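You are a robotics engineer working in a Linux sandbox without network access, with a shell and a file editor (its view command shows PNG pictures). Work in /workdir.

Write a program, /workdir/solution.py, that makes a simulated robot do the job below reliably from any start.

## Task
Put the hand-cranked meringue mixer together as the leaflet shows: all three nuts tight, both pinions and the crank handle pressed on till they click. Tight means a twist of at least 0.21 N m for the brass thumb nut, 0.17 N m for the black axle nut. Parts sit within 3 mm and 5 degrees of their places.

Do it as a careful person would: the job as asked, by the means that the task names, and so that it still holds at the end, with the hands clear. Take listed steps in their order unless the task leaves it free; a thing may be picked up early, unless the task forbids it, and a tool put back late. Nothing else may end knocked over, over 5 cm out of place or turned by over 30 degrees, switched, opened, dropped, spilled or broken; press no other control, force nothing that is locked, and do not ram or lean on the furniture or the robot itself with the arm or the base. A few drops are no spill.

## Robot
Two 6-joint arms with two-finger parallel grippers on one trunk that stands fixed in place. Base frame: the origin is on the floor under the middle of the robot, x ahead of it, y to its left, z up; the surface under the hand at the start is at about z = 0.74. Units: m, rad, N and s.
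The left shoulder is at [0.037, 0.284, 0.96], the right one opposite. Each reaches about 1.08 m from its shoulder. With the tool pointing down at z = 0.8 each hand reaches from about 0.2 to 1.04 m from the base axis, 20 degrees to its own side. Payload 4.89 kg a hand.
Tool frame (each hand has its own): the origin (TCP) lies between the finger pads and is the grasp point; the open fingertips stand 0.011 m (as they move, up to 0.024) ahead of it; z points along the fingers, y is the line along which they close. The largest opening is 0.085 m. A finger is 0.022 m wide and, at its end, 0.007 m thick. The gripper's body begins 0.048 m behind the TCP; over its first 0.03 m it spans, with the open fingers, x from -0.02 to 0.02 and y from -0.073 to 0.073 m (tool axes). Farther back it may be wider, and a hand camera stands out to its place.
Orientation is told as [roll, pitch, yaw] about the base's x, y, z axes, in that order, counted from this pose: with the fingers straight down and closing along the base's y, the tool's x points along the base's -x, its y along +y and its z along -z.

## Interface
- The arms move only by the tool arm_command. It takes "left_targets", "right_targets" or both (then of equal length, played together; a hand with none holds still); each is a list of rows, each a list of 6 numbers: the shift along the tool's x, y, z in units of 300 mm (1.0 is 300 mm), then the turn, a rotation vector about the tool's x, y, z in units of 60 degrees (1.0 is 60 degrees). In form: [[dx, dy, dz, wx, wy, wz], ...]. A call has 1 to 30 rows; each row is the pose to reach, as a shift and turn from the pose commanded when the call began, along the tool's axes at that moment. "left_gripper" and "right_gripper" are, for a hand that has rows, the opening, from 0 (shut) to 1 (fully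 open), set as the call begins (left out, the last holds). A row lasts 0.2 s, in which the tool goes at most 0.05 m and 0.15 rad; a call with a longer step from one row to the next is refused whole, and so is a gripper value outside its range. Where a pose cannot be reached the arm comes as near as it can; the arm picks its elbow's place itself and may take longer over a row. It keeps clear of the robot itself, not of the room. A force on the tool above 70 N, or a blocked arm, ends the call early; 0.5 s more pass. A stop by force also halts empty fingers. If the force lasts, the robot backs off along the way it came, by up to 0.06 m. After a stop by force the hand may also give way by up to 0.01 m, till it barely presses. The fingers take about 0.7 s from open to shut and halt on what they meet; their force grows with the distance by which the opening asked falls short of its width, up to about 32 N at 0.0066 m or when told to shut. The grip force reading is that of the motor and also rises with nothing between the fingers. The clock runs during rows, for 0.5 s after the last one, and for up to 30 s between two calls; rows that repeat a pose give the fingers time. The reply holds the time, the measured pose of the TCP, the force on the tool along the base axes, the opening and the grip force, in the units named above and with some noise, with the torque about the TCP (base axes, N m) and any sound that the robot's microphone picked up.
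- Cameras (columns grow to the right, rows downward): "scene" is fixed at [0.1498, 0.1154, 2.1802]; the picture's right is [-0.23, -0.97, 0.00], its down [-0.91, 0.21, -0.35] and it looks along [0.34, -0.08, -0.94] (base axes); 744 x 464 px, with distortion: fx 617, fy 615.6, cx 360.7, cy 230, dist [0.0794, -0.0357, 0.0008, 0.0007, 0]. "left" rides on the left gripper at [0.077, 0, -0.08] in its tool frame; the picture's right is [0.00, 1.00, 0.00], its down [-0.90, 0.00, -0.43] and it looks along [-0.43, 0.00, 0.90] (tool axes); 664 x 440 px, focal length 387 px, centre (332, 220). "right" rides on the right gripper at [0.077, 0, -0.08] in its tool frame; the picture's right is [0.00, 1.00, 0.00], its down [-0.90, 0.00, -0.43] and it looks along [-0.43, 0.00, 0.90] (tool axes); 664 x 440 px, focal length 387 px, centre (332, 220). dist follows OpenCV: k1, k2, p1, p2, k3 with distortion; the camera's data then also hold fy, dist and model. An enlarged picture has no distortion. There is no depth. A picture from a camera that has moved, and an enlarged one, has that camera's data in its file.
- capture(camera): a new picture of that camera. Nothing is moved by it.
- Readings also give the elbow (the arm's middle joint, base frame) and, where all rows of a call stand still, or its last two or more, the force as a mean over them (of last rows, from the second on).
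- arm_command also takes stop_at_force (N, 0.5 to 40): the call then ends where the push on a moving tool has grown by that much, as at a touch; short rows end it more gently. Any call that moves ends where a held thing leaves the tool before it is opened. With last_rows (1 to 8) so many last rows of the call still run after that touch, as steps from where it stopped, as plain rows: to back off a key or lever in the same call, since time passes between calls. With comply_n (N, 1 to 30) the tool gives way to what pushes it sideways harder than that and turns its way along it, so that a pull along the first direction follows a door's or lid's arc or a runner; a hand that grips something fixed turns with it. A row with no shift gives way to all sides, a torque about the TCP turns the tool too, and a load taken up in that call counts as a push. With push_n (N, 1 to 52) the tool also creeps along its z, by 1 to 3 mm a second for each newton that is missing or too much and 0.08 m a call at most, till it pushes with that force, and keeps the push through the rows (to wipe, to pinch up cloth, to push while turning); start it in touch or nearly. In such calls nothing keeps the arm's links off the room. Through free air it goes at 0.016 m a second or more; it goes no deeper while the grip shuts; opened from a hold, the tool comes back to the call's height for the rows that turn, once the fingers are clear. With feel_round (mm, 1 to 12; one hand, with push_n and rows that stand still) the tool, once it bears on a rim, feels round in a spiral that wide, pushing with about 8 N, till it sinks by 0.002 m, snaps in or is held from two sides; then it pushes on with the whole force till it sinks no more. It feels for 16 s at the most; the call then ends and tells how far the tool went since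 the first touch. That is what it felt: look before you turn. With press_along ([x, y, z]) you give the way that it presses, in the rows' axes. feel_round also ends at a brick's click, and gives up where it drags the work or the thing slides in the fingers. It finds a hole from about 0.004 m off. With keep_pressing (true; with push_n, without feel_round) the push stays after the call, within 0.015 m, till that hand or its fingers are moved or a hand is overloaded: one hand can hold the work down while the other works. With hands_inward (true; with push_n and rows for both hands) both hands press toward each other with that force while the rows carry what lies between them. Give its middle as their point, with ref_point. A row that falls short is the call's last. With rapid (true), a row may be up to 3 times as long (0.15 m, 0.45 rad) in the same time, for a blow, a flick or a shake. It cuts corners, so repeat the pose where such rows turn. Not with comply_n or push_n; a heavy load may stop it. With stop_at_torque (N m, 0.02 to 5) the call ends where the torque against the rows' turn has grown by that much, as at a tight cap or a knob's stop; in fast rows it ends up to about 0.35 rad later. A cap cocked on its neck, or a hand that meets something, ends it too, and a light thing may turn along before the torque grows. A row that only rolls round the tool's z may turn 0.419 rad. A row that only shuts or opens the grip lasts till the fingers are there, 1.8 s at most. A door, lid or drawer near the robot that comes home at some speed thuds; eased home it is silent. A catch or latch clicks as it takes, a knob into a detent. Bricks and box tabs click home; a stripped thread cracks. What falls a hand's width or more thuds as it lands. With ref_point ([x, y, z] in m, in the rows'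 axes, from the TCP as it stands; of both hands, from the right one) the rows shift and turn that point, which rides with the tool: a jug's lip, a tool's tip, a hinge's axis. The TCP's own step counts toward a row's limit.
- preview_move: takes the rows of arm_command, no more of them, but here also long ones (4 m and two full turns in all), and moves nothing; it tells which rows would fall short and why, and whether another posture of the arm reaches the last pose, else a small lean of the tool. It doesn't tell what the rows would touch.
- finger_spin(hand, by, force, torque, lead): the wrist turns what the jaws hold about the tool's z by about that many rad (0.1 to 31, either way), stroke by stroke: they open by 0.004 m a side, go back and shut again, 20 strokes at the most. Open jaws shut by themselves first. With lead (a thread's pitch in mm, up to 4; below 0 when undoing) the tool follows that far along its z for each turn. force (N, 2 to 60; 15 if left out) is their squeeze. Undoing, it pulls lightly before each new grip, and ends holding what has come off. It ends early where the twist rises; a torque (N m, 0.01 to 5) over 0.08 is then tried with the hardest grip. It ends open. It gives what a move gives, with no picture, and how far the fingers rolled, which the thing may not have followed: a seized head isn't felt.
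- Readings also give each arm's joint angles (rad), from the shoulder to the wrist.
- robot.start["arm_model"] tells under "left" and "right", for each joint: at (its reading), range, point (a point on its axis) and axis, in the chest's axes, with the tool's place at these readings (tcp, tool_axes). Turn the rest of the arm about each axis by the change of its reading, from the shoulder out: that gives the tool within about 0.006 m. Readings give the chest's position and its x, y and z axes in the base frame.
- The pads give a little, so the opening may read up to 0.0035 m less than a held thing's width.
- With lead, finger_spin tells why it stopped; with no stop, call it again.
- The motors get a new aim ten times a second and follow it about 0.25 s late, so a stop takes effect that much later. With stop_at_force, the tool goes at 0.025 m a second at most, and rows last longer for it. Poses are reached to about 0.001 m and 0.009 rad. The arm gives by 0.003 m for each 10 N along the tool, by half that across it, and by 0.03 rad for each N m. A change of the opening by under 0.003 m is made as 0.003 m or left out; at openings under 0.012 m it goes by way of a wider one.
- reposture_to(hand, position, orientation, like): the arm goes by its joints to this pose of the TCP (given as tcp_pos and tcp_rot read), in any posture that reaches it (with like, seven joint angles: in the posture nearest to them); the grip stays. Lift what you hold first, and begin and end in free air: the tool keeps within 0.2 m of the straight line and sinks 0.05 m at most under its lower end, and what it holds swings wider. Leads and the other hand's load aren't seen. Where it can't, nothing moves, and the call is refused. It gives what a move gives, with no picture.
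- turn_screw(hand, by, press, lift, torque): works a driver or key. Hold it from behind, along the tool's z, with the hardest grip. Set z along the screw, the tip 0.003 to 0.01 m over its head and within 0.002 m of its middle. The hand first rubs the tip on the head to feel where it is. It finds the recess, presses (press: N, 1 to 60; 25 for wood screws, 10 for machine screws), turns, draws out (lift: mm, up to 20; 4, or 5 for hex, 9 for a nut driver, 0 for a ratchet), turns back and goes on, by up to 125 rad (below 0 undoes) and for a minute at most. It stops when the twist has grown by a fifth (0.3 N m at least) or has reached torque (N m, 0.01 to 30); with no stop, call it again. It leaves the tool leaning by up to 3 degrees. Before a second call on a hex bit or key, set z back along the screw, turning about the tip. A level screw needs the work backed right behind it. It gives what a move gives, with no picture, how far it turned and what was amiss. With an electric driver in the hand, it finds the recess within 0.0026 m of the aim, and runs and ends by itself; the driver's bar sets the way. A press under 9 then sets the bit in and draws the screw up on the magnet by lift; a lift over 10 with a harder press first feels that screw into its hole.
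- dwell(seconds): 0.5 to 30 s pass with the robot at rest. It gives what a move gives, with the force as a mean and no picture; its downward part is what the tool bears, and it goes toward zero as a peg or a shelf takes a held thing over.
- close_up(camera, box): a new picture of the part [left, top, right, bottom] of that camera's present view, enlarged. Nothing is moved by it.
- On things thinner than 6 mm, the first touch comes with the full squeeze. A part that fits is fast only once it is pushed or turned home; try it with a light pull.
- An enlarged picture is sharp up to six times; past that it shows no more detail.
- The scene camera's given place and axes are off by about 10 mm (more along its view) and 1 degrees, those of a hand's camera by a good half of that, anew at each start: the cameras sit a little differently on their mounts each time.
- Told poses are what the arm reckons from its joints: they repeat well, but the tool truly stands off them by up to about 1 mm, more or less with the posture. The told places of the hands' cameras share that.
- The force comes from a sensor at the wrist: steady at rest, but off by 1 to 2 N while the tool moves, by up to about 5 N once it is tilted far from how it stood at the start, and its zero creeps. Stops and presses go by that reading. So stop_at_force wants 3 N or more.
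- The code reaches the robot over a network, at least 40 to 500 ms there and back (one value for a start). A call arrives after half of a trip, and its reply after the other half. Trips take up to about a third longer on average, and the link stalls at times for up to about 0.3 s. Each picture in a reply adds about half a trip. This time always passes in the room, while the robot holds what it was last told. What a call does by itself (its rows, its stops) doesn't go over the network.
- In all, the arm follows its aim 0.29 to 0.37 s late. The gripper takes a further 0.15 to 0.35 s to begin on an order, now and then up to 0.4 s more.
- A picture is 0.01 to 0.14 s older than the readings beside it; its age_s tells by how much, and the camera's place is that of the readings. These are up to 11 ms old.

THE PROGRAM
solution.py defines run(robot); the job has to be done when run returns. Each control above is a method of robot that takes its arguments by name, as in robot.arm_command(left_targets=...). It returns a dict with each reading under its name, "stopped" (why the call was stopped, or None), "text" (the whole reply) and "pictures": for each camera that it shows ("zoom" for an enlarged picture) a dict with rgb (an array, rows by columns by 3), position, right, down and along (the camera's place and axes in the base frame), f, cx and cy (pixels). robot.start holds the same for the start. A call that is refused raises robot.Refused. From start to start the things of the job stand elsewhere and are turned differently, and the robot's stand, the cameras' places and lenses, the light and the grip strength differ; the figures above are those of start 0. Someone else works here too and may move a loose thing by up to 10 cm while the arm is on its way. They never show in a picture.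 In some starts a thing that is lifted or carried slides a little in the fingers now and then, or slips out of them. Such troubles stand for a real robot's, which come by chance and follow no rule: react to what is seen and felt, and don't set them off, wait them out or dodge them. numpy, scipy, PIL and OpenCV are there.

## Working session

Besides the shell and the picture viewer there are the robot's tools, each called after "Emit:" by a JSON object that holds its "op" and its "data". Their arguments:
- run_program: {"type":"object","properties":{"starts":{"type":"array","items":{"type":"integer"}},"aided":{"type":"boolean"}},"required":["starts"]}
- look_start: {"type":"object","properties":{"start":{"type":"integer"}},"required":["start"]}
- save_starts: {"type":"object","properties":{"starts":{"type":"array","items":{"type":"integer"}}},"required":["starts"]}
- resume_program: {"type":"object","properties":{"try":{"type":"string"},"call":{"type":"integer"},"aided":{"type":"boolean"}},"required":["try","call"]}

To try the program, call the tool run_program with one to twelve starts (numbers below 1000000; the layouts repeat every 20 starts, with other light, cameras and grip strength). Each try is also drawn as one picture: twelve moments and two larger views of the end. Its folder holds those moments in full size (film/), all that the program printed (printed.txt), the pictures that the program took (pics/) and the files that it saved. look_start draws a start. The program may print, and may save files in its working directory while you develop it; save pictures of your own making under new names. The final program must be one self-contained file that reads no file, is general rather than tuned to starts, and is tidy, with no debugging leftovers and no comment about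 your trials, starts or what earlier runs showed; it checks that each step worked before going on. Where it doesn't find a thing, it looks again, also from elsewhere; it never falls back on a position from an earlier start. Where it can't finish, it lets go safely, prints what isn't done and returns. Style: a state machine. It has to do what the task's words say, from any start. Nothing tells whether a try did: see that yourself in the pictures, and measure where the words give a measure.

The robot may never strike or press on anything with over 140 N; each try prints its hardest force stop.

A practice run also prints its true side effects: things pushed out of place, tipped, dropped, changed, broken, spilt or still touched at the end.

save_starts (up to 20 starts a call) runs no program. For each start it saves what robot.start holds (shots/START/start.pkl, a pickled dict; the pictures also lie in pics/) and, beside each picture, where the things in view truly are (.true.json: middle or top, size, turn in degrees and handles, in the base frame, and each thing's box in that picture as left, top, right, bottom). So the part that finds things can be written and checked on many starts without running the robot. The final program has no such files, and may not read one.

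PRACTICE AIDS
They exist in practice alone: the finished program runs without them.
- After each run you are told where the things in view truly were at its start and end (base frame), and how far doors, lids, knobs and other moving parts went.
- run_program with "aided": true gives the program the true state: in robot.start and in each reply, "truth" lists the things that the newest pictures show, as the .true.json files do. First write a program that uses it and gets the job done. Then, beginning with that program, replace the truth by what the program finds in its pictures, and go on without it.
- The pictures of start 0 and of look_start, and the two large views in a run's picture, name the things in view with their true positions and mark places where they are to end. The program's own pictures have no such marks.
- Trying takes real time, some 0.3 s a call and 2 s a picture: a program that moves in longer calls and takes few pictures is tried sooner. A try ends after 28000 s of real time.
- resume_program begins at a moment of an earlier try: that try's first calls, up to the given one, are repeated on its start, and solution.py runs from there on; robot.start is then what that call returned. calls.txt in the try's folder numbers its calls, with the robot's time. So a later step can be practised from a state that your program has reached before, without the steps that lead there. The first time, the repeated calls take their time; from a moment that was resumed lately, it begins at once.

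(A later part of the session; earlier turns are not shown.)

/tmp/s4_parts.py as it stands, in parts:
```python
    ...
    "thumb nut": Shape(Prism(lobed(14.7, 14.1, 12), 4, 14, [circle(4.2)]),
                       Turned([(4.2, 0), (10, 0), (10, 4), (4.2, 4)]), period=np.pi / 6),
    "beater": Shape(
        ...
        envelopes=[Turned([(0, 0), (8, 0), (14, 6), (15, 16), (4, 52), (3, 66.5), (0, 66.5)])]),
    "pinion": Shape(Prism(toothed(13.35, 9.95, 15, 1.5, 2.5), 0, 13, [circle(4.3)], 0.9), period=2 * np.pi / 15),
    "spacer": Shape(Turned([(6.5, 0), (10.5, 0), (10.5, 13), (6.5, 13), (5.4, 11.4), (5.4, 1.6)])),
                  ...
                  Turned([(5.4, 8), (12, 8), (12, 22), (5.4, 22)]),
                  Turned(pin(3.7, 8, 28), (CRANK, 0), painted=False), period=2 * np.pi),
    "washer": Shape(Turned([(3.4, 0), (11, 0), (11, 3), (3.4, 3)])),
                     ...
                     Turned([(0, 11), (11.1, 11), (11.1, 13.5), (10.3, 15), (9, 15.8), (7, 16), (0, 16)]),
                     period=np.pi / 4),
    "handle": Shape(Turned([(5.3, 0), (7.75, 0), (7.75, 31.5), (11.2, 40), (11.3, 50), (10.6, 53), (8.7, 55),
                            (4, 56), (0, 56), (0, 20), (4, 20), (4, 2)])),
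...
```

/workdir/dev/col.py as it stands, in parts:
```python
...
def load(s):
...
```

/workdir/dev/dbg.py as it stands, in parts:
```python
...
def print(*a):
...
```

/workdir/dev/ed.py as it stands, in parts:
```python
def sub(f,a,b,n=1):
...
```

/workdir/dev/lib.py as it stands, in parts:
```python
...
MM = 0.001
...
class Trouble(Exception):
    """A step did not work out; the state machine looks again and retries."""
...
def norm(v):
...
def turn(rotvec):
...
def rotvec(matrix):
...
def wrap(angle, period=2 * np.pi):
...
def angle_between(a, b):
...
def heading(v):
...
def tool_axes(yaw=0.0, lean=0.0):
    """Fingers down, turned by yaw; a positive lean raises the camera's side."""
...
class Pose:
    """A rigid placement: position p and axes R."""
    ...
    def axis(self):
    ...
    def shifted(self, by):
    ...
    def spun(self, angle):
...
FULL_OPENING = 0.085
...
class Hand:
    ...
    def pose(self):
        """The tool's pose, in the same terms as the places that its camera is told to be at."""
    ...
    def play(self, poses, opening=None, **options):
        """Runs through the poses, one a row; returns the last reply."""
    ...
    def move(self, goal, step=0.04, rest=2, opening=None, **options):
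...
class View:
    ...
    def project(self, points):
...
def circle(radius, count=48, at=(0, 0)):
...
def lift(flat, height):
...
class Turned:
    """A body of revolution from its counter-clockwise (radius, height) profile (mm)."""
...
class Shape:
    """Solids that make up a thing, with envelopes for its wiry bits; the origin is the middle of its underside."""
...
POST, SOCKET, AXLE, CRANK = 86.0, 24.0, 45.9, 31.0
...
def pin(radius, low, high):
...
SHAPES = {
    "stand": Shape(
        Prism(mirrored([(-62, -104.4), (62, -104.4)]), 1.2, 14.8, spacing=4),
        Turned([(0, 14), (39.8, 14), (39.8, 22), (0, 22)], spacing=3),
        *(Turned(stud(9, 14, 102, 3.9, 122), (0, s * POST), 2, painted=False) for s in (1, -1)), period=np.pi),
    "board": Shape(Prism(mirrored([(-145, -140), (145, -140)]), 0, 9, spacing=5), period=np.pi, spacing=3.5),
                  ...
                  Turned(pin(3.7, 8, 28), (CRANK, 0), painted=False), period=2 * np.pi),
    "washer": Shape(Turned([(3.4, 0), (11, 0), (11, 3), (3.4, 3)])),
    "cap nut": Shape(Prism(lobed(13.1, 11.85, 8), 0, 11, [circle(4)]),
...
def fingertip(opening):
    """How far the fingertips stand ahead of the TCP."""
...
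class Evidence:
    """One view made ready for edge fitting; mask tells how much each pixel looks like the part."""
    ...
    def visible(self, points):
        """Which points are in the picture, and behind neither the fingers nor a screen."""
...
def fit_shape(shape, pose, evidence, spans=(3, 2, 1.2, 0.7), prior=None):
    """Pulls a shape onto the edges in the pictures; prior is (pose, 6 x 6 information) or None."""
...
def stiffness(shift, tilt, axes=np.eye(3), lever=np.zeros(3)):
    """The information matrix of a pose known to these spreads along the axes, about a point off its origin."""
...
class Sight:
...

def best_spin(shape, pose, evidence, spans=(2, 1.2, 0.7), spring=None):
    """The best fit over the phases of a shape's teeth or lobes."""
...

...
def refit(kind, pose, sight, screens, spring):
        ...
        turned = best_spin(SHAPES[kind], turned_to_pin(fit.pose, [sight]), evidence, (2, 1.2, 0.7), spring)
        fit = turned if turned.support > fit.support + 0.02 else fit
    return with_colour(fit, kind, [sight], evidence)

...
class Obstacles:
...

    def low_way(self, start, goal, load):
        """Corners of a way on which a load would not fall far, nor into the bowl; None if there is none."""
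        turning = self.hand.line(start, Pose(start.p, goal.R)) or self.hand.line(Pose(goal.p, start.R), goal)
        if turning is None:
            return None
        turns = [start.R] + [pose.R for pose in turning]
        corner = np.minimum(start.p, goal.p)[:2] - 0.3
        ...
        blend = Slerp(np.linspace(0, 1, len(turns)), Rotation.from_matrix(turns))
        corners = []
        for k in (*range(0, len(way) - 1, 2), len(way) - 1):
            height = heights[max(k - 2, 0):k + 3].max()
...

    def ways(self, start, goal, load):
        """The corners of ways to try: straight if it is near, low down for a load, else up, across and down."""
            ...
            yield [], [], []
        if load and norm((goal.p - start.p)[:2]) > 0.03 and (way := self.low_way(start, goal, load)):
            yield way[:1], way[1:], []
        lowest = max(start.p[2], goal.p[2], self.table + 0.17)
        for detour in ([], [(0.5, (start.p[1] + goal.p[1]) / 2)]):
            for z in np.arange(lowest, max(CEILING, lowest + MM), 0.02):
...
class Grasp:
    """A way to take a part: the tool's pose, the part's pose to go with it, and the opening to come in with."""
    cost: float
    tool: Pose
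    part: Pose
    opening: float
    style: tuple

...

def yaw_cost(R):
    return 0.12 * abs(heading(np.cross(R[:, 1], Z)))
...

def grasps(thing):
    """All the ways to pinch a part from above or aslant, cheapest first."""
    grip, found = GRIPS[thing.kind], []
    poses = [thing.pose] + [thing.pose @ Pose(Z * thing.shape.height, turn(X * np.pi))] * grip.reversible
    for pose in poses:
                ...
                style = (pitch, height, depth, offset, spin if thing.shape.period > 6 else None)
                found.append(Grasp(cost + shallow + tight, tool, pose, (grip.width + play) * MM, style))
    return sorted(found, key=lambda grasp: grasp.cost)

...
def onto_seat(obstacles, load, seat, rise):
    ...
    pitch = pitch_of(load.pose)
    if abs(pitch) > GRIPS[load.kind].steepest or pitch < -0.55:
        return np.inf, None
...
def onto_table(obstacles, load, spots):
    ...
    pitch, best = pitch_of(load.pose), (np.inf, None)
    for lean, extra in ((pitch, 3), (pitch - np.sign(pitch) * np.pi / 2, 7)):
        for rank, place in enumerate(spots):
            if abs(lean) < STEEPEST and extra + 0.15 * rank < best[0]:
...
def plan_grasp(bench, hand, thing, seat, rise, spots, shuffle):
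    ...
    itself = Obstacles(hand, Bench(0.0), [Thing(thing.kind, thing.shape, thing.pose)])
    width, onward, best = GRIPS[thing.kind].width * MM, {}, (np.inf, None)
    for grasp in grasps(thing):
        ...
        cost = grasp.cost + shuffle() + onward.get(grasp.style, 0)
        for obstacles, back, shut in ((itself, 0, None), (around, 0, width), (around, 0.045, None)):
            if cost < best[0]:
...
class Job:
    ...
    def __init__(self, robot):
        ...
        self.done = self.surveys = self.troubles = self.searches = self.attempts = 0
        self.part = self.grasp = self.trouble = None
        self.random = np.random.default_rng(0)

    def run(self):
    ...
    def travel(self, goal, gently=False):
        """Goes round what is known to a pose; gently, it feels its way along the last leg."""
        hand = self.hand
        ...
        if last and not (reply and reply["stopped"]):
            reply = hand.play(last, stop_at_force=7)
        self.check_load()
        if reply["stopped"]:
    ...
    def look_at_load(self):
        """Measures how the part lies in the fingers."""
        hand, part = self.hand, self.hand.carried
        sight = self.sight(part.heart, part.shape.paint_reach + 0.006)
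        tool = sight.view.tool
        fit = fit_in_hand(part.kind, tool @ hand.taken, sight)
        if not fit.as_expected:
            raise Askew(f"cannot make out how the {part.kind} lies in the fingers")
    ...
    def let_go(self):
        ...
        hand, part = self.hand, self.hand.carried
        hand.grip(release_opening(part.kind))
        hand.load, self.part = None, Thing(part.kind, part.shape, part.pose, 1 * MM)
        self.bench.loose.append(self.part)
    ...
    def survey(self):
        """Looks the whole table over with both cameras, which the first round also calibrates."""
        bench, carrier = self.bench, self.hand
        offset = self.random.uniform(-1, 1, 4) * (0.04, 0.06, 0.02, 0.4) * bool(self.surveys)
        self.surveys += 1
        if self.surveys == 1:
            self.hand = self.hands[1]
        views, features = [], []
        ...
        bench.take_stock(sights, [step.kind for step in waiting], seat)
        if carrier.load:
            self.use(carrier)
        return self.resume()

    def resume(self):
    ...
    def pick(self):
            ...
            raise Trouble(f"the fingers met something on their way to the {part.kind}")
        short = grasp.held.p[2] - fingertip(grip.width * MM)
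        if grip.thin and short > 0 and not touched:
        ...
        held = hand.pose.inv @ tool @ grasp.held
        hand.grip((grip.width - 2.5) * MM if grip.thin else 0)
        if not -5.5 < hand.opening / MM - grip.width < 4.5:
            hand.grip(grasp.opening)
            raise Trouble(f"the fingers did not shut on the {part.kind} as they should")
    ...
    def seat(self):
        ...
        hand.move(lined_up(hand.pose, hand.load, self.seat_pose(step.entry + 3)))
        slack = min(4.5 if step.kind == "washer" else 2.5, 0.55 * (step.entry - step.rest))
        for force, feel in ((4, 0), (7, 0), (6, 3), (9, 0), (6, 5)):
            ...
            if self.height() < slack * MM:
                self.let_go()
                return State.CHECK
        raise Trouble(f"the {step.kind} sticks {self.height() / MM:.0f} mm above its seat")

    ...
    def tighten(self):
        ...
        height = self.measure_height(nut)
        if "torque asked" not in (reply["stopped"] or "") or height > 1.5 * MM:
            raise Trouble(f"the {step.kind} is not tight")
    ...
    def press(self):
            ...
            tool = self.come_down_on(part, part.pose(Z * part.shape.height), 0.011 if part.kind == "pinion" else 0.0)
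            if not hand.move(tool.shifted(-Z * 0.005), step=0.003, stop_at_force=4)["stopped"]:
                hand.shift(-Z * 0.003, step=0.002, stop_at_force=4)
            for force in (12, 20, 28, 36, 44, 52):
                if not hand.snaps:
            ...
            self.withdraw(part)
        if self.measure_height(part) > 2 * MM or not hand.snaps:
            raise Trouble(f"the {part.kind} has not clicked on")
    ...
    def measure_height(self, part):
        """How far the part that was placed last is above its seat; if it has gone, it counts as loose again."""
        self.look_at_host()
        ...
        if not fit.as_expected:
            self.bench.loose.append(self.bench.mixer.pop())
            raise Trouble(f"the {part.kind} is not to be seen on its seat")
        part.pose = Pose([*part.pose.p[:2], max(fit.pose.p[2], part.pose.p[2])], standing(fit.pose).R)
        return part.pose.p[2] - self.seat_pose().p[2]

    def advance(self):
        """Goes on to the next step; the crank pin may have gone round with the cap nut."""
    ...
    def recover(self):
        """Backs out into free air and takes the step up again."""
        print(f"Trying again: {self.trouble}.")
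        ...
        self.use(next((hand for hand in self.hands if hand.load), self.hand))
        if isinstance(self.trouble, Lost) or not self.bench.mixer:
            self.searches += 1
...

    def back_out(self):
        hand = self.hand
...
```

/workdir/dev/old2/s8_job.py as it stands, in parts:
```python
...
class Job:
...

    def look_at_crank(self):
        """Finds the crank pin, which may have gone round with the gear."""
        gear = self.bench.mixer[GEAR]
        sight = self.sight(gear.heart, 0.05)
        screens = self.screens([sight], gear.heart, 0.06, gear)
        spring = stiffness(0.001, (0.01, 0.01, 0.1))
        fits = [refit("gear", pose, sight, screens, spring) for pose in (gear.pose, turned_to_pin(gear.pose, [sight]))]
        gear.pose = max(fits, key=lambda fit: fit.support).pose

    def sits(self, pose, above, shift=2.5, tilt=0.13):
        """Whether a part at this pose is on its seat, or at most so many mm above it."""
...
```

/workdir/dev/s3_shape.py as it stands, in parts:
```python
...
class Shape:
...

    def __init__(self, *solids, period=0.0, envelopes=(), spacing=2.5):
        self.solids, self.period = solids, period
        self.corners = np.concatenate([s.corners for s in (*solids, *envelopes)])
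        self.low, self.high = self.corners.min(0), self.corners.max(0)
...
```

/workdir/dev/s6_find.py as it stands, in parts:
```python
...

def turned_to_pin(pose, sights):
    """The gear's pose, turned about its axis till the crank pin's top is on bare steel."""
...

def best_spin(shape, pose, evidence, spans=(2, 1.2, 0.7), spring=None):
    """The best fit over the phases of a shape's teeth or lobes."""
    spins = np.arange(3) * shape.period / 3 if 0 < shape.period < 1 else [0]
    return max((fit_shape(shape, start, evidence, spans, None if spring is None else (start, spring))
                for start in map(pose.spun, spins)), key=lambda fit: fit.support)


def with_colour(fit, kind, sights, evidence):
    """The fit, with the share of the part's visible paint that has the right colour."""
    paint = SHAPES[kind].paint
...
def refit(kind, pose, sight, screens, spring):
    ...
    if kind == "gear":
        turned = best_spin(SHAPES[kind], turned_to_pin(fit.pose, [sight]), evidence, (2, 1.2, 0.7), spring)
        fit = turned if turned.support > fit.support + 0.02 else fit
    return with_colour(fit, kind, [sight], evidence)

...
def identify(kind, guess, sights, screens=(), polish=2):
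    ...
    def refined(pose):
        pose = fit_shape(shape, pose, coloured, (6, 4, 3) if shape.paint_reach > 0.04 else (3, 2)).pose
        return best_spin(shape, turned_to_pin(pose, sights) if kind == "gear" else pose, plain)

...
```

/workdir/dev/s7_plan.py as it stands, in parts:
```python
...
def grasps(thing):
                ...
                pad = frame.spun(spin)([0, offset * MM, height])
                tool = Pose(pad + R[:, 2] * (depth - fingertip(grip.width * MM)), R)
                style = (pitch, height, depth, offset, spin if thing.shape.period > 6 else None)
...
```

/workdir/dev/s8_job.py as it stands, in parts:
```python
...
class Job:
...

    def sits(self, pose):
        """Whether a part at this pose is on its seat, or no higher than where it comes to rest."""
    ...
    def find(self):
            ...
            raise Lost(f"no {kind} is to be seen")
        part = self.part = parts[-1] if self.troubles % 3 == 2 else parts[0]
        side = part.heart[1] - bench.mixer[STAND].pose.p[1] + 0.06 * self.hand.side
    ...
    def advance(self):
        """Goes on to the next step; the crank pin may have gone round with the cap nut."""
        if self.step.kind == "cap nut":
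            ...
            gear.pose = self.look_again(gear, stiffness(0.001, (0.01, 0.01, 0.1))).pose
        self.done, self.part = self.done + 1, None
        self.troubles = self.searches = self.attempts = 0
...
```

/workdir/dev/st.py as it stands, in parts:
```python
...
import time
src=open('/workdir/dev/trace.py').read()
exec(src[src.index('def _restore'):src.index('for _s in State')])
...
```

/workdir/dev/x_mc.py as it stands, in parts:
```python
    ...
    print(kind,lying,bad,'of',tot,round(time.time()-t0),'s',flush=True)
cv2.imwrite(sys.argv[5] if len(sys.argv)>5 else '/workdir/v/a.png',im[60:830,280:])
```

```bash
cd /workdir && mkdir -p dev/old6 && cp dev/s[0-9]_*.py dev/old6/ && cat > dev/a.py <<'E'
from ed import *
d='/workdir/dev/'
# --- crank pin
sub(d+'s4_parts.py','''    "washer": Shape(''','''    "crank pin": Shape(Turned(pin(3.7, 8, 28), (CRANK, 0))),
    "washer": Shape(''')
sub(d+'s6_find.py','''def best_spin(''','''def pin_merit(pose, evidence):
    """How plainly the crank pin shows where this pose of the gear has it; nil where it is hidden."""
    return max(fit_shape(SHAPES["crank pin"], pose, evidence, (0.7,), (pose, stiffness(0.0002, 0.005))).merit, 0)


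def best_spin(''')
sub(d+'s6_find.py','''        fit = turned if turned.support > fit.support + 0.02 else fit
''','''        fit = turned if pin_merit(turned.pose, evidence) > pin_merit(fit.pose, evidence) + 1 else fit
''')
# --- low ways
sub(d+'s7_plan.py','''    def low_way(self, start, goal, load):
        """Corners of a way on which a load would not fall far, nor into the bowl; None if there is none."""
''','''    def low_ways(self, start, goal, load):
        """Corners of ways on which a load would not fall far, nor into the bowl, turning evenly, late or early."""
''')
sub(d+'s7_plan.py','''        if turning is None:
            return None
''','''        if turning is None:
            return
''')
between(d+'s7_plan.py','''        corners = []
        for k in (*range(0, len(way) - 1, 2)''','    def ways(','''        stops = (*range(0, len(way) - 1, 2), len(way) - 1)
        for power in (1, 5, 0.3):
            yield [Pose([*way[k], heights[max(k - 2, 0):k + 3].max()],
                        blend((k / max(len(way) - 1, 1)) ** power).as_matrix()) for k in stops]

''')
sub(d+'s7_plan.py','''        if load and norm((goal.p - start.p)[:2]) > 0.03 and (way := self.low_way(start, goal, load)):
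            yield way[:1], way[1:], []
        lowest = max(start.p[2], goal.p[2], self.table + 0.17)
''','''        if load and norm((goal.p - start.p)[:2]) > 0.03:
            for way in self.low_ways(start, goal, load):
                yield way[:1], way[1:], []
        lowest = max(start.p[2], goal.p[2], self.table + (0.09 if load else 0.17))
''')
# --- rough grasps
sub(d+'s7_plan.py','''    """A way to take a part: the tool's pose, the part's pose to go with it, and the opening to come in with."""
    cost: float
    tool: Pose
    part: Pose
    opening: float
''','''    """A way to take a part: the tool's pose, the part's pose and width, and the opening to come in with."""
    cost: float
    tool: Pose
    part: Pose
    width: float
    opening: float
''')
sub(d+'s7_plan.py','''def yaw_cost(R):''','''def crosswise(held):
    """Whether the part is held so that no lean of the tool brings it upright."""
    return abs(held.axis[1]) > 0.3


def yaw_cost(R):''')
sub(d+'s7_plan.py','''def grasps(thing):
    """All the ways to pinch a part from above or aslant, cheapest first."""
    grip, found = GRIPS[thing.kind], []
''','''def rough_grasps(thing):
    """Ways to pinch a lying part crosswise, good only for moving it out of a tight place."""
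    for skew, lean in itertools.product(np.arange(-9, 9) * np.pi / 9, (0, 0.35, -0.35, 0.7, -0.7, 1.0)):
        R = tool_axes(heading(thing.pose.axis) + skew, lean)
        local = (thing.points - thing.heart) @ R
        for depth in (3 * MM, 0, local[:, 2].min() + 0.012):
            between = local[(np.abs(local[:, 0]) < 0.012) & (local[:, 2] < depth), 1]
            if len(between) and 0.008 < (width := np.ptp(between)) < 0.07:
                tool = Pose(thing.heart + R @ (0, between.min() + width / 2, depth - fingertip(width)), R)
                cost = 20 + 3 * abs(np.sin(2 * skew)) + lean ** 2 + yaw_cost(R) + 1.0 * (depth <= 0)
                if crosswise(tool.inv @ thing.pose):
                    yield Grasp(cost, tool, thing.pose, width, width + 0.012, (skew, lean, depth))


def grasps(thing):
    """All the ways to pinch a part from above or aslant, cheapest first."""
    grip = GRIPS[thing.kind]
    found = list(rough_grasps(thing)) if abs(thing.pose.axis[2]) < 0.7 and not grip.thin else []
''')
sub(d+'s7_plan.py','''                found.append(Grasp(cost + shallow + tight, tool, pose, (grip.width + play) * MM, style))
''','''                found.append(Grasp(cost + shallow + tight, tool, pose, grip.width * MM, (grip.width + play) * MM, style))
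''')
sub(d+'s7_plan.py','''    if abs(pitch) > GRIPS[load.kind].steepest or pitch < -0.55:''','''    if abs(pitch) > GRIPS[load.kind].steepest or pitch < -0.55 or crosswise(load.pose):''')
sub(d+'s7_plan.py','''    for lean, extra in ((pitch, 3), (pitch - np.sign(pitch) * np.pi / 2, 7)):
''','''    lying = pitch - np.sign(pitch) * np.pi / 2 if abs(load.pose.axis[1]) < 0.9 else 0.0
    for lean, extra in [(lying, 7)] if crosswise(load.pose) else [(pitch, 3), (lying, 7)]:
''')
sub(d+'s7_plan.py','''    width, onward, best = GRIPS[thing.kind].width * MM, {}, (np.inf, None)''','''    onward, best = {}, (np.inf, None)''')
sub(d+'s7_plan.py','''(around, 0, width), (around''','''(around, 0, grasp.width), (around''')
j=d+'s8_job.py'
sub(j,'''        hand, part = self.hand, self.hand.carried
        sight = self.sight(part.heart, part.shape.paint_reach + 0.006)
''','''        hand, part = self.hand, self.hand.carried
        if crosswise(hand.taken):
            return
        sight = self.sight(part.heart, part.shape.paint_reach + 0.006)
''')
sub(j,'''        """Measures how the part lies in the fingers."""''','''        """Measures how the part lies in the fingers, unless it is only being moved out of a tight place."""''')
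sub(j,'''        hand.grip(release_opening(part.kind))
''','''        hand.grip(max(release_opening(part.kind), hand.opening + 8 * MM))
''')
sub(j,'''        short = grasp.held.p[2] - fingertip(grip.width * MM)''','''        short = grasp.held.p[2] - fingertip(grasp.width)''')
sub(j,'''        hand.grip((grip.width - 2.5) * MM if grip.thin else 0)
        if not -5.5 < hand.opening / MM - grip.width < 4.5:
''','''        hand.grip(grasp.width - 2.5 * MM if grip.thin else 0)
        if not -5.5 * MM < hand.opening - grasp.width < 4.5 * MM and not crosswise(held):
''')
# --- gentle threshold
sub(j,'''            reply = hand.play(last, stop_at_force=7)
''','''            drift = 5 * angle_between(hand.pose.axis, goal.axis) + 2 * norm(rotvec(goal.R @ hand.pose.R.T))
            reply = hand.play(last, stop_at_force=7 + min(drift, 10))
''')
sub(j,'''        """Goes round what is known to a pose; gently, it feels its way along the last leg."""''',
'''        """Goes round what is known to a pose; gently, it feels along the last leg, allowing for the sensor's drift."""''')
# --- seat slack
sub(j,'''min(4.5 if step.kind == "washer" else 2.5, 0.55 * (step.entry - step.rest))''','''min(4.5, 0.55 * (step.entry - step.rest))''')
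# --- tighten / press
sub(j,'''or height > 1.5 * MM:''','''or height > 0.6 * step.rest * MM:''')
between(j,'''            if not hand.move(tool.shifted(-Z * 0.005), step=0.003''','''            for force in (12''','''            if not hand.move(tool.shifted(-Z * 0.009), step=0.003, stop_at_force=4)["stopped"]:
                self.unseat()
''')
sub(j,'''self.measure_height(part) > 2 * MM or''','''self.measure_height(part) > 4.5 * MM or''')
sub(j,'''        """How far the part that was placed last is above its seat; if it has gone, it counts as loose again."""''','''        """How far the part that was placed last is above its seat."""''')
sub(j,'''            self.bench.loose.append(self.bench.mixer.pop())
            raise Trouble(f"the {part.kind} is not to be seen on its seat")
''','''            self.unseat()
''')
sub(j,'''    def advance(self):''','''    def unseat(self):
        """The part that was placed last has gone from its seat, and counts as loose again."""
        self.bench.loose.append(self.bench.mixer.pop())
        raise Trouble(f"the {self.step.kind} is no longer on its seat")

    def advance(self):''')
# --- survey without load
sub(j,'''        self.part = self.grasp = self.trouble = None
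''','''        self.part = self.grasp = self.trouble = None
        self.lost = True
''')
sub(j,'''        bench, carrier = self.bench, self.hand
        offset =''','''        bench, carrier = self.bench, self.hand
        self.searches += 1
        if self.searches > SEARCHES:
            return State.GIVE_UP
        offset =''')
sub(j,'''        if carrier.load:
            self.use(carrier)
        return self.resume()
''','''        self.lost = False
        if carrier.load:
            self.use(carrier)
        return self.resume()
''')
sub(j,'''        self.let_go()
        return State.FIND
''','''        self.let_go()
        return State.SURVEY if self.lost else State.FIND
''')
between(j,'''        if isinstance(self.trouble, Lost) or not self.bench.mixer:''','''    def back_out''','''        was_lost, self.lost = self.lost, self.lost or isinstance(self.trouble, Lost)
        if self.hand.load and not was_lost and (isinstance(self.trouble, (Lost, Askew)) or self.troubles % 3 == 0):
            return State.SET_DOWN
        return State.SURVEY if self.lost else self.resume()

''')
sub(j,'''        """Backs out into free air and takes the step up again."""''','''        """Backs out into free air and takes the step up again; a load is set down rather than taken on a survey."""''')
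E
python3 dev/a.py && dev/build.sh && awk 'length>120{print FILENAME":"FNR": "$0}' dev/s[0-9]_*.py; cat > dev/a.py <<'E'
from st import *
import lib
out=[]
for f in sorted(glob.glob('/workdir/runs/01[459]_*/o*_ref_gear.pkl')):
    run=f.split('/')[3]; n=int(f.split('/')[4][1:4]); d=shot(run,n); s=d['S'][0]
    ev=[Evidence(s.view,None,d['screens'])]
    fit=best_spin(SHAPES['gear'],d['pose'],ev,(3,2,1.2,.7),d['spring']); t=best_spin(SHAPES['gear'],turned_to_pin(fit.pose,[s]),ev,(2,1.2,.7),d['spring'])
    a=np.degrees(wrap(heading(t.pose.R[:,0])-heading(fit.pose.R[:,0]))); m0,m1=pin_merit(fit.pose,ev),pin_merit(t.pose,ev)
    out.append((m0,m1,a))
    if abs(a)>2 and (m1>0 or t.support>fit.support+.02): print(run,n,f'turn {a:.0f} s {fit.support:.2f} {t.support:.2f} pin {m0:.1f} {m1:.1f}', 'TAKE' if m1>m0+1 else '')
o=np.array(out); print(len(o),'expected-pose pin merit pct',np.percentile(o[:,0],[5,25,50,75,95]).round(1),'agree',np.mean(np.abs(o[:,2])<2))
E
cd dev && python3 a.py
```

```text
dev/s7_plan.py:473:                 found.append(Grasp(cost + shallow + tight, tool, pose, grip.width * MM, (grip.width + play) * MM, style))
014_start41 94 turn -3 s 0.66 0.89 pin 0.5 0.7 
014_start41 98 turn 177 s 0.58 0.78 pin 0.1 0.0 
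014_start41 115 turn -180 s 0.82 0.86 pin 0.0 1.4 TAKE
014_start52 86 turn 2 s 0.85 0.64 pin 0.0 2.1 TAKE
014_start54 98 turn 3 s 0.54 0.79 pin 0.0 0.0 
014_start56 123 turn 3 s 0.87 0.64 pin 0.2 1.1 
014_start62 97 turn 3 s 0.88 0.63 pin 0.0 0.2 
014_start62 101 turn 3 s 0.86 0.63 pin 0.0 1.0 TAKE
014_start62 121 turn 3 s 0.80 0.53 pin 0.0 1.7 TAKE
014_start69 330 turn 7 s 0.75 0.79 pin 0.0 1.2 TAKE
015_start43 108 turn -3 s 0.55 0.83 pin 0.3 1.2 
015_start58 90 turn 3 s 0.85 0.64 pin 1.8 1.6 
015_start60 109 turn 3 s 0.88 0.62 pin 0.0 0.4 
015_start60 113 turn 3 s 0.87 0.63 pin 0.0 0.1 
015_start89 128 turn 3 s 0.84 0.53 pin 0.6 1.0 
019_start48 139 turn -3 s 0.54 0.80 pin 0.0 0.5 
019_start51 111 turn -4 s 0.53 0.86 pin 0.0 0.5 
019_start51 117 turn 129 s 0.85 0.74 pin 0.6 0.2 
019_start51 119 turn 126 s 0.87 0.54 pin 1.0 0.2 
019_start59 88 turn 2 s 0.86 0.64 pin 0.7 1.9 TAKE
019_start59 92 turn 2 s 0.84 0.64 pin 0.7 1.8 TAKE
019_start63 87 turn 3 s 0.86 0.65 pin 0.2 1.5 TAKE
019_start63 91 turn 2 s 0.82 0.63 pin 0.0 2.0 TAKE
019_start63 118 turn 130 s 0.77 0.86 pin 1.8 0.0 
019_start63 122 turn -130 s 0.82 0.78 pin 0.0 0.6 
019_start63 124 turn -130 s 0.88 0.80 pin 0.0 0.4 
019_start63 140 turn 26 s 0.00 0.41 pin 0.0 0.0 
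019_start63 166 turn -130 s 0.78 0.74 pin 0.0 0.9 
019_start63 179 turn -10 s 0.71 0.53 pin 0.0 0.3 
019_start63 181 turn -127 s 0.87 0.61 pin 0.0 2.0 TAKE
019_start63 183 turn -119 s 0.54 0.55 pin 0.0 0.6 
019_start70 102 turn 3 s 0.85 0.64 pin 0.0 1.8 TAKE
019_start70 106 turn 3 s 0.83 0.61 pin 0.3 1.8 TAKE
019_start70 134 turn 4 s 0.85 0.50 pin 0.7 0.4 
125 expected-pose pin merit pct [0.  0.  0.2 1.  1.8] agree 0.408
```

```bash
cd /workdir/dev && cat > a.py <<'E'
from st import *
L=[('014_start41',94),('014_start41',98),('014_start41',115),('014_start52',86),('014_start69',330),('015_start43',108),('015_start60',109),('019_start48',139),('019_start51',111),('019_start51',117),('019_start59',88),('019_start63',112),('019_start63',181),('019_start70',134),('015_start58',90),('014_start62',121),('019_start63',118),('014_start54',98)]
ims=[]
for run,n in L:
    d=shot(run,n); v=d['S'][0].view; P=d['pose']
    c=v.project(P([.031,0,.02])); h=v.f/v.depth(P.p)*.022
    M=np.float32([[125/h,0,125-c[0]*125/h],[0,125/h,125-c[1]*125/h]])
    im=cv2.warpAffine(np.clip(v.rgb*1.2,0,255).astype(np.uint8),M,(250,250),flags=cv2.INTER_CUBIC)
    for q in v.project(P(lift(circle(.0027,8,(.031,0)),.028))): cv2.circle(im,tuple(int(x) for x in (q-c)*125/h+125),1,(0,255,0),-1)
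    im=np.ascontiguousarray(im[::-1,::-1,::-1]); cv2.putText(im,f'{run[9:]}:{n}',(3,14),0,.5,(0,255,255)); ims.append(im)
cv2.imwrite('/workdir/v/a.png',np.vstack([np.hstack(ims[i:i+6]) for i in (0,6,12)]))
E
python3 a.py
```

```text
(no output)
```

View /workdir/v/a.png

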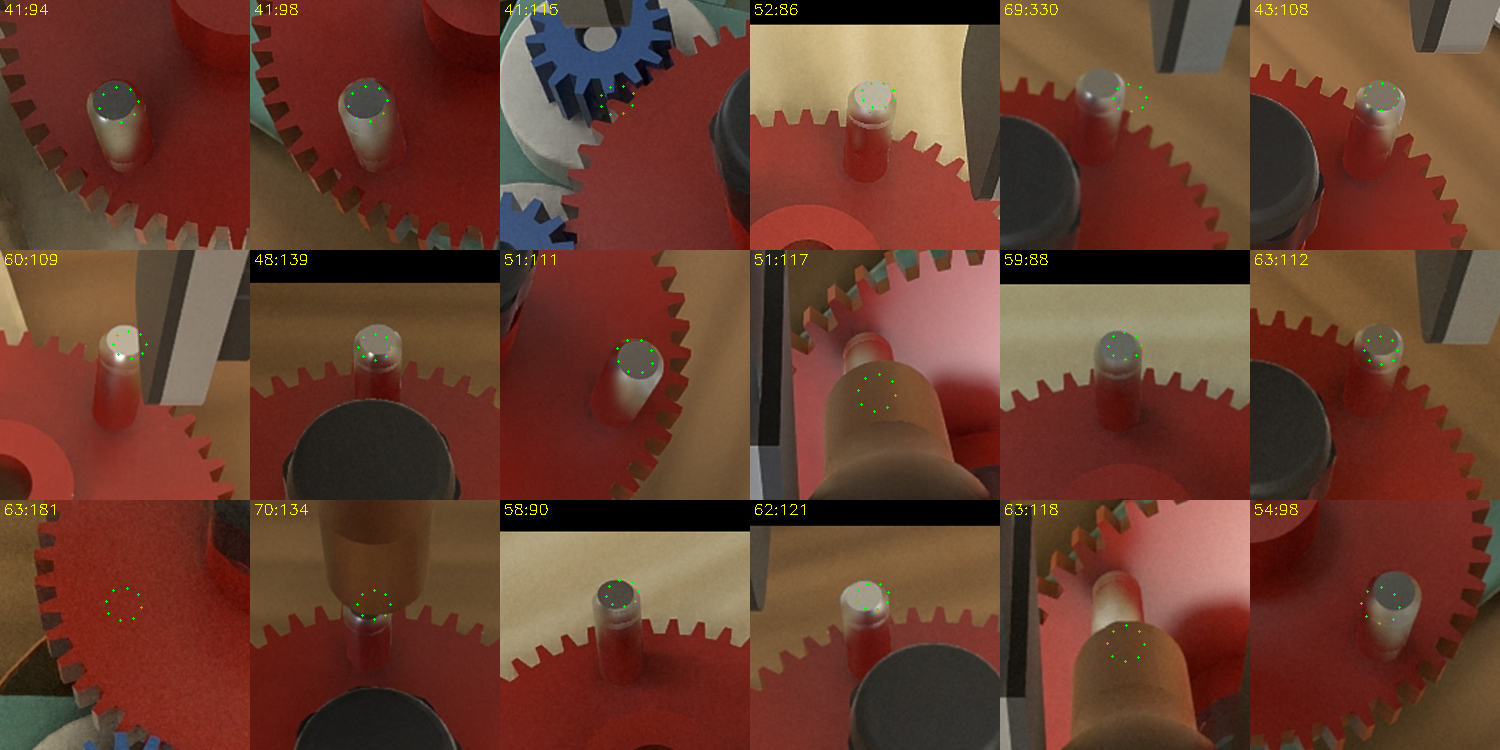

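```bash
cd /workdir/dev && cat > a.py <<'E'
from st import *
def scores(pose,sights,evidence):
    angles=np.arange(-210,210)*np.pi/210
    spot=lambda r:lift(circle(r*MM,10,(CRANK*MM,0)),SHAPES['gear'].height)
    tops,rings=(np.array([pose.spun(a)(spot(r)) for a in angles]) for r in (2,5.5))
    tot=0;cnt=0
    for s,e in zip(sights,evidence):
        m=cv2.blur(s.mask('steel'),(3,3)); seen=e.visible(tops.mean(1)+pose.axis*MM)
        top,ring=(sample(m,s.view.project(p)).mean(1) for p in (tops,rings))
        tot=tot+seen*(top-ring); cnt=cnt+seen
    return angles,ndimage.gaussian_filter1d(tot/np.maximum(cnt,1),3,mode='wrap'),cnt>0
R=[]
for f in sorted(glob.glob('/workdir/runs/01[3459]_*/o*_ref_gear.pkl')+glob.glob('/workdir/runs/01[3459]_*/o*_find_gear.pkl')):
    run=f.split('/')[3]; n=int(f.split('/')[4][1:4]); d=shot(run,n)
    ev=[Evidence(s.view,None,d['screens']) for s in d['S']]
    P=d['fit'] if 'find' in f else best_spin(SHAPES['gear'],d['pose'],ev,(3,2,1.2,.7),d['spring']).pose
    if P is None: continue
    a,sc,seen=scores(P,d['S'],ev); near=np.abs(a)<.3; k=np.argmax(sc*near); j=np.argmax(sc*~near)
    R.append((run[4:],n,'find' in f,seen[210],sc[k],np.degrees(a[k]),sc[j],np.degrees(a[j])))
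V=[r for r in R if r[3]]; H=[r for r in R if not r[3]]
print(len(V),'near',np.percentile([r[4] for r in V],[2,5,10,25,50,90]).round(2),'angle',np.percentile([r[5] for r in V if r[4]>.4],[2,10,50,90,98]).round(1),'far',np.percentile([r[6] for r in V],[50,75,90,98]).round(2))
for r in V:
    if r[4]<.45 or r[6]>.4 or abs(r[5])>3: print('V',r[:3],np.round(r[4:],2))
print(len(H),'hidden: far',np.sort([r[6] for r in H])[-8:].round(2),'near',np.sort([r[4] for r in H])[-8:].round(2))
E
python3 a.py
```

```text
98 near [0.19 0.35 0.44 0.79 0.82 0.86] angle [-3.4 -1.7  0.9  1.7  3.6] far [0.   0.08 0.6  0.67]
V ('start40', 116, False) [  0.83   0.     0.65 143.14]
V ('start40', 117, False) [  0.83   0.     0.65 143.14]
V ('start47', 95, False) [  0.22  -1.71   0.13 -29.14]
V ('start47', 117, False) [   0.79    3.43    0.   -180.  ]
V ('start55', 96, False) [   0.4    -3.43    0.   -180.  ]
V ('start55', 113, False) [  0.84  -3.43   0.6  138.  ]
V ('start55', 114, False) [  0.84  -3.43   0.6  138.  ]
V ('start41', 98, False) [   0.75   -0.86    0.53 -131.14]
V ('start41', 115, False) [   0.06   -1.71    0.84 -180.  ]
V ('start52', 107, False) [  0.44  -0.86   0.04 120.86]
V ('start54', 98, False) [  0.78   4.29   0.53 129.43]
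V ('start54', 115, False) [  0.83   0.     0.63 132.86]
V ('start56', 127, False) [  0.31   3.43   0.   129.43]
V ('start56', 148, False) [  0.84   0.     0.63 139.71]
V ('start57', 90, False) [  0.51  -4.29   0.39 -33.43]
V ('start57', 94, False) [   0.19   -2.57    0.   -180.  ]
V ('start62', 97, False) [   0.36    3.43    0.   -180.  ]
V ('start69', 122, False) [  0.43  -0.86   0.18 -20.57]
V ('start69', 330, False) [   0.85    7.71    0.   -180.  ]
V ('start43', 91, False) [   0.36   -1.71    0.   -180.  ]
V ('start43', 108, False) [  0.88  -3.43   0.   129.43]
V ('start46', 104, False) [   0.69    0.86    0.54 -162.  ]
V ('start46', 121, False) [  0.81   0.     0.67 141.43]
V ('start53', 106, False) [   0.37    0.      0.   -180.  ]
V ('start60', 140, False) [  0.84  -0.86   0.61 144.  ]
V ('start89', 101, False) [  0.79   0.86   0.51 132.86]
V ('start51', 90, False) [   0.19    2.57    0.   -180.  ]
V ('start51', 111, False) [  0.84  -3.43   0.64 141.43]
V ('start70', 123, False) [  0.87   0.     0.69 141.43]
V ('start82', 105, False) [  0.85  -0.86   0.61 144.86]
79 hidden: far [0.66 0.71 0.74 0.84 0.86 0.88 0.89 0.89] near [0.45 0.45 0.45 0.51 0.51 0.52 0.52 0.54]
```

```bash
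cd /workdir && cat > dev/a.py <<'E'
from ed import *
d='/workdir/dev/'
sub(d+'s4_parts.py','''    "crank pin": Shape(Turned(pin(3.7, 8, 28), (CRANK, 0))),
''','')
between(d+'s6_find.py','def turned_to_pin(','def best_spin(','''def turned_to_pin(pose, sights, evidence, trust=0.0):
    """The gear's pose, turned till the crank pin's top is on a spot of bare steel; trust favours the present turn."""
    angles = np.arange(-210, 210) * np.pi / 210
    rings = [lift(circle(radius * MM, 10, (CRANK * MM, 0)), SHAPES["gear"].height) for radius in (2, 5.5)]
    tops, halos = (np.array([pose.spun(angle)(ring) for angle in angles]) for ring in rings)
    seen = np.array([e.visible(tops.mean(1) + pose.axis * MM) for e in evidence])
    if trust and not seen[:, angles == 0].any():
        return pose
    top, halo = (np.array([sample(s.mask("steel"), s.view.project(points)).mean(1) for s in sights])
                 for points in (tops, halos))
    spots = ndimage.gaussian_filter1d(np.sum(seen * (top - halo), 0) / seen.sum(0).clip(1), 3, mode="wrap")
    return pose.spun(angles[np.argmax(spots + trust * np.exp(-(angles / 0.25) ** 2))])


''')
between(d+'s6_find.py','''        turned = best_spin(SHAPES[kind], turned_to_pin''','''    return with_colour(fit, kind, [sight], evidence)''','''        start = turned_to_pin(fit.pose, [sight], evidence, 0.55)
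        turned = best_spin(SHAPES[kind], start, evidence, (2, 1.2, 0.7), spring)
        if turned.support > fit.support or angle_between(start.R[:, 0], fit.pose.R[:, 0]) > 0.09:
            fit = turned
''')
sub(d+'s6_find.py','turned_to_pin(pose, sights) if kind','turned_to_pin(pose, sights, plain) if kind')
sub(d+'s7_plan.py','''                found.append(Grasp(cost + shallow + tight, tool, pose, grip.width * MM, (grip.width + play) * MM, style))
''','''                found.append(Grasp(cost + shallow + tight, tool, pose, width, width + play * MM, style))
''')
sub(d+'s7_plan.py','''    grip = GRIPS[thing.kind]
    found = list(''','''    grip, width = GRIPS[thing.kind], GRIPS[thing.kind].width * MM
    found = list(''')
sub(d+'s7_plan.py','''(depth - fingertip(grip.width * MM)), R)''','''(depth - fingertip(width)), R)''')
j=d+'s8_job.py'
between(j,'''        """Goes on to the next step; the crank''','''        self.done, self.part = self.done + 1''','''        """Goes on to the next step."""
''')
sub(j,'''    def sits(self, pose):''','''    def look_at_crank(self):
        """Sees where the crank pin is, since the gear is free to go round."""
        gear = self.bench.mixer[GEAR]
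        self.hand.grip(FULL_OPENING)
        if poses := lookouts(self.bench, self.hand, gear):
            self.travel(poses[0])
            fit = self.look_again(gear, stiffness((0.002, 0.002, 0.0005), (0.01, 0.01, 0.1)))
            gear.pose = fit.pose if fit.as_expected else gear.pose

    def sits(self, pose):''')
sub(j,'''        part = self.part = parts[-1] if''','''        if self.step.host == GEAR:
            self.look_at_crank()
        part = self.part = parts[-1] if''')
E
python3 dev/a.py && dev/build.sh && awk 'length>120{print FILENAME":"FNR": "$0}' dev/s[0-9]_*.py; cat > dev/a.py <<'E'
from st import *
n0=0
for f in sorted(glob.glob('/workdir/runs/01[3459]_*/o*_ref_gear.pkl')+glob.glob('/workdir/runs/019_*/o*_find_gear.pkl')):
    run=f.split('/')[3]; n=int(f.split('/')[4][1:4]); d=shot(run,n); n0+=1
    fit=identify('gear',d['pose'],d['S'],d['screens']) if 'find' in f else refit('gear',d['pose'],d['S'][0],d['screens'],d['spring'])
    a=lambda p,q:np.degrees(wrap(heading(p.R[:,0])-heading(q.R[:,0])))
    if abs(a(fit.pose,d['fit']))>1.5 or abs(a(fit.pose,d['pose']))>4.5: print(run,n,'find' in f,f's={fit.support:.2f} vs start {a(fit.pose,d["pose"]):.0f} vs old {a(fit.pose,d["fit"]):.0f}')
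print(n0)
E
cd dev && python3 a.py
```

```text
013_start45 87 False s=0.82 vs start -3 vs old -3
013_start45 91 False s=0.82 vs start -3 vs old -3
013_start45 108 False s=0.80 vs start -3 vs old -3
013_start47 117 False s=0.83 vs start 3 vs old 4
013_start55 92 False s=0.87 vs start -3 vs old -3
013_start55 96 False s=0.86 vs start -3 vs old -3
013_start55 113 False s=0.87 vs start -4 vs old -4
013_start55 114 False s=0.87 vs start -2 vs old -4
014_start41 94 False s=0.66 vs start 0 vs old 3
014_start41 98 False s=0.59 vs start 0 vs old -177
014_start41 115 False s=0.86 vs start 180 vs old -0
014_start69 330 False s=0.79 vs start 7 vs old -0
019_start48 87 True s=0.67 vs start 2 vs old 3
019_start48 139 False s=0.54 vs start 0 vs old 3
019_start63 118 False s=0.78 vs start 0 vs old -130
019_start63 140 False s=0.00 vs start -1 vs old -26
157
```

```bash
cd /workdir && cp dev/a.py dev/b.py && cat > dev/a.py <<'E'
from ed import *
d='/workdir/dev/'
sub(d+'s3_shape.py','''*solids, period=0.0, envelopes=(), spacing=2.5):
        self.solids, self.period = solids, period
''','''*solids, period=0.0, teeth=0, envelopes=(), spacing=2.5):
        self.solids, self.period, self.teeth = solids, period, teeth
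''')
sub(d+'s4_parts.py','period=np.pi / 6)','teeth=12)'); sub(d+'s4_parts.py','period=2 * np.pi / 15)','teeth=15)')
sub(d+'s4_parts.py''',''',
                     period=np.pi / 4)''',', teeth=8)')
sub(d+'s4_parts.py','''(CRANK, 0), painted=False), period=2 * np.pi)''','''(CRANK, 0), painted=False), period=2 * np.pi, teeth=50)''')
between(d+'s6_find.py','def best_spin(','def with_colour','''def best_spin(shape, pose, evidence, spans=(2, 1.2, 0.7), spring=None):
    """The best fit over the phases of a shape's teeth or lobes; where its turn matters, the nearest good one."""
    spins = np.arange(-1, 2) * 2 * np.pi / (3 * shape.teeth) if shape.teeth else [0]
    fits = [fit_shape(shape, start, evidence, spans, None if spring is None else (start, spring))
            for start in map(pose.spun, spins)]
    return max(fits, key=lambda f: f.support - 1.5 * bool(shape.period) * angle_between(f.pose.R[:, 0], pose.R[:, 0]))


''')
between(d+'s6_find.py','''        start = turned_to_pin(fit.pose''','''    return with_colour(fit, kind, [sight], evidence)''','''        fit = best_spin(SHAPES[kind], turned_to_pin(fit.pose, [sight], evidence, 0.55), evidence, spring=spring)
''')
E
python3 dev/a.py && dev/build.sh && awk 'length>120{print FILENAME":"FNR": "$0}' dev/s[0-9]_*.py; grep -n "period" dev/s[0-9]*.py | cut -c1-160; cd dev && python3 b.py
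```

```text
dev/s0_head.py:50:def wrap(angle, period=2 * np.pi):
dev/s0_head.py:51:    return (angle + period / 2) % period - period / 2
dev/s3_shape.py:133:    def __init__(self, *solids, period=0.0, teeth=0, envelopes=(), spacing=2.5):
dev/s3_shape.py:134:        self.solids, self.period, self.teeth = solids, period, teeth
dev/s4_parts.py:24:        *(Turned(stud(9, 14, 102, 3.9, 122), (0, s * POST), 2, painted=False) for s in (1, -1)), period=np.pi),
dev/s4_parts.py:25:    "board": Shape(Prism(mirrored([(-145, -140), (145, -140)]), 0, 9, spacing=5), period=np.pi, spacing=3.5),
dev/s4_parts.py:35:        Turned(stud(5, 8, 44, 3, 56), (AXLE, 0), painted=False), period=2 * np.pi),
dev/s4_parts.py:46:                  Turned(pin(3.7, 8, 28), (CRANK, 0), painted=False), period=2 * np.pi, teeth=50),
dev/s6_find.py:129:    spins = np.arange(0, shape.period, 0.1) if kind in ("stand", "bridge") else [0]
dev/s6_find.py:224:    return max(fits, key=lambda f: f.support - 1.5 * bool(shape.period) * angle_between(f.pose.R[:, 0], pose.R[:, 0]))
dev/s7_plan.py:472:                style = (pitch, height, depth, offset, spin if thing.shape.period > 6 else None)
dev/s7_plan.py:495:    if load.shape.period > 6:
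dev/s7_plan.py:518:    turns = tool_turns(pitch)[:1 if load.shape.period > 6 else None]
013_start45 87 False s=0.82 vs start -3 vs old -3
013_start45 91 False s=0.82 vs start -3 vs old -3
013_start45 108 False s=0.81 vs start -3 vs old -3
013_start47 99 False s=0.88 vs start 4 vs old 4
013_start47 117 False s=0.83 vs start 3 vs old 4
013_start55 92 False s=0.87 vs start -3 vs old -3
013_start55 96 False s=0.86 vs start -3 vs old -3
013_start55 113 False s=0.87 vs start -4 vs old -4
013_start55 114 False s=0.87 vs start -2 vs old -4
013_start55 120 False s=0.89 vs start 4 vs old 4
014_start41 98 False s=0.84 vs start -3 vs old -180
014_start41 115 False s=0.86 vs start 180 vs old -0
014_start69 330 False s=0.79 vs start 7 vs old -0
015_start43 91 False s=0.85 vs start -2 vs old -2
019_start48 93 False s=0.89 vs start -4 vs old -3
019_start51 88 True s=0.84 vs start -0 vs old -3
019_start51 90 False s=0.88 vs start -3 vs old -3
019_start51 94 False s=0.86 vs start -4 vs old -4
019_start63 118 False s=0.78 vs start 0 vs old -130
019_start63 140 False s=0.71 vs start 3 vs old -22
157
```

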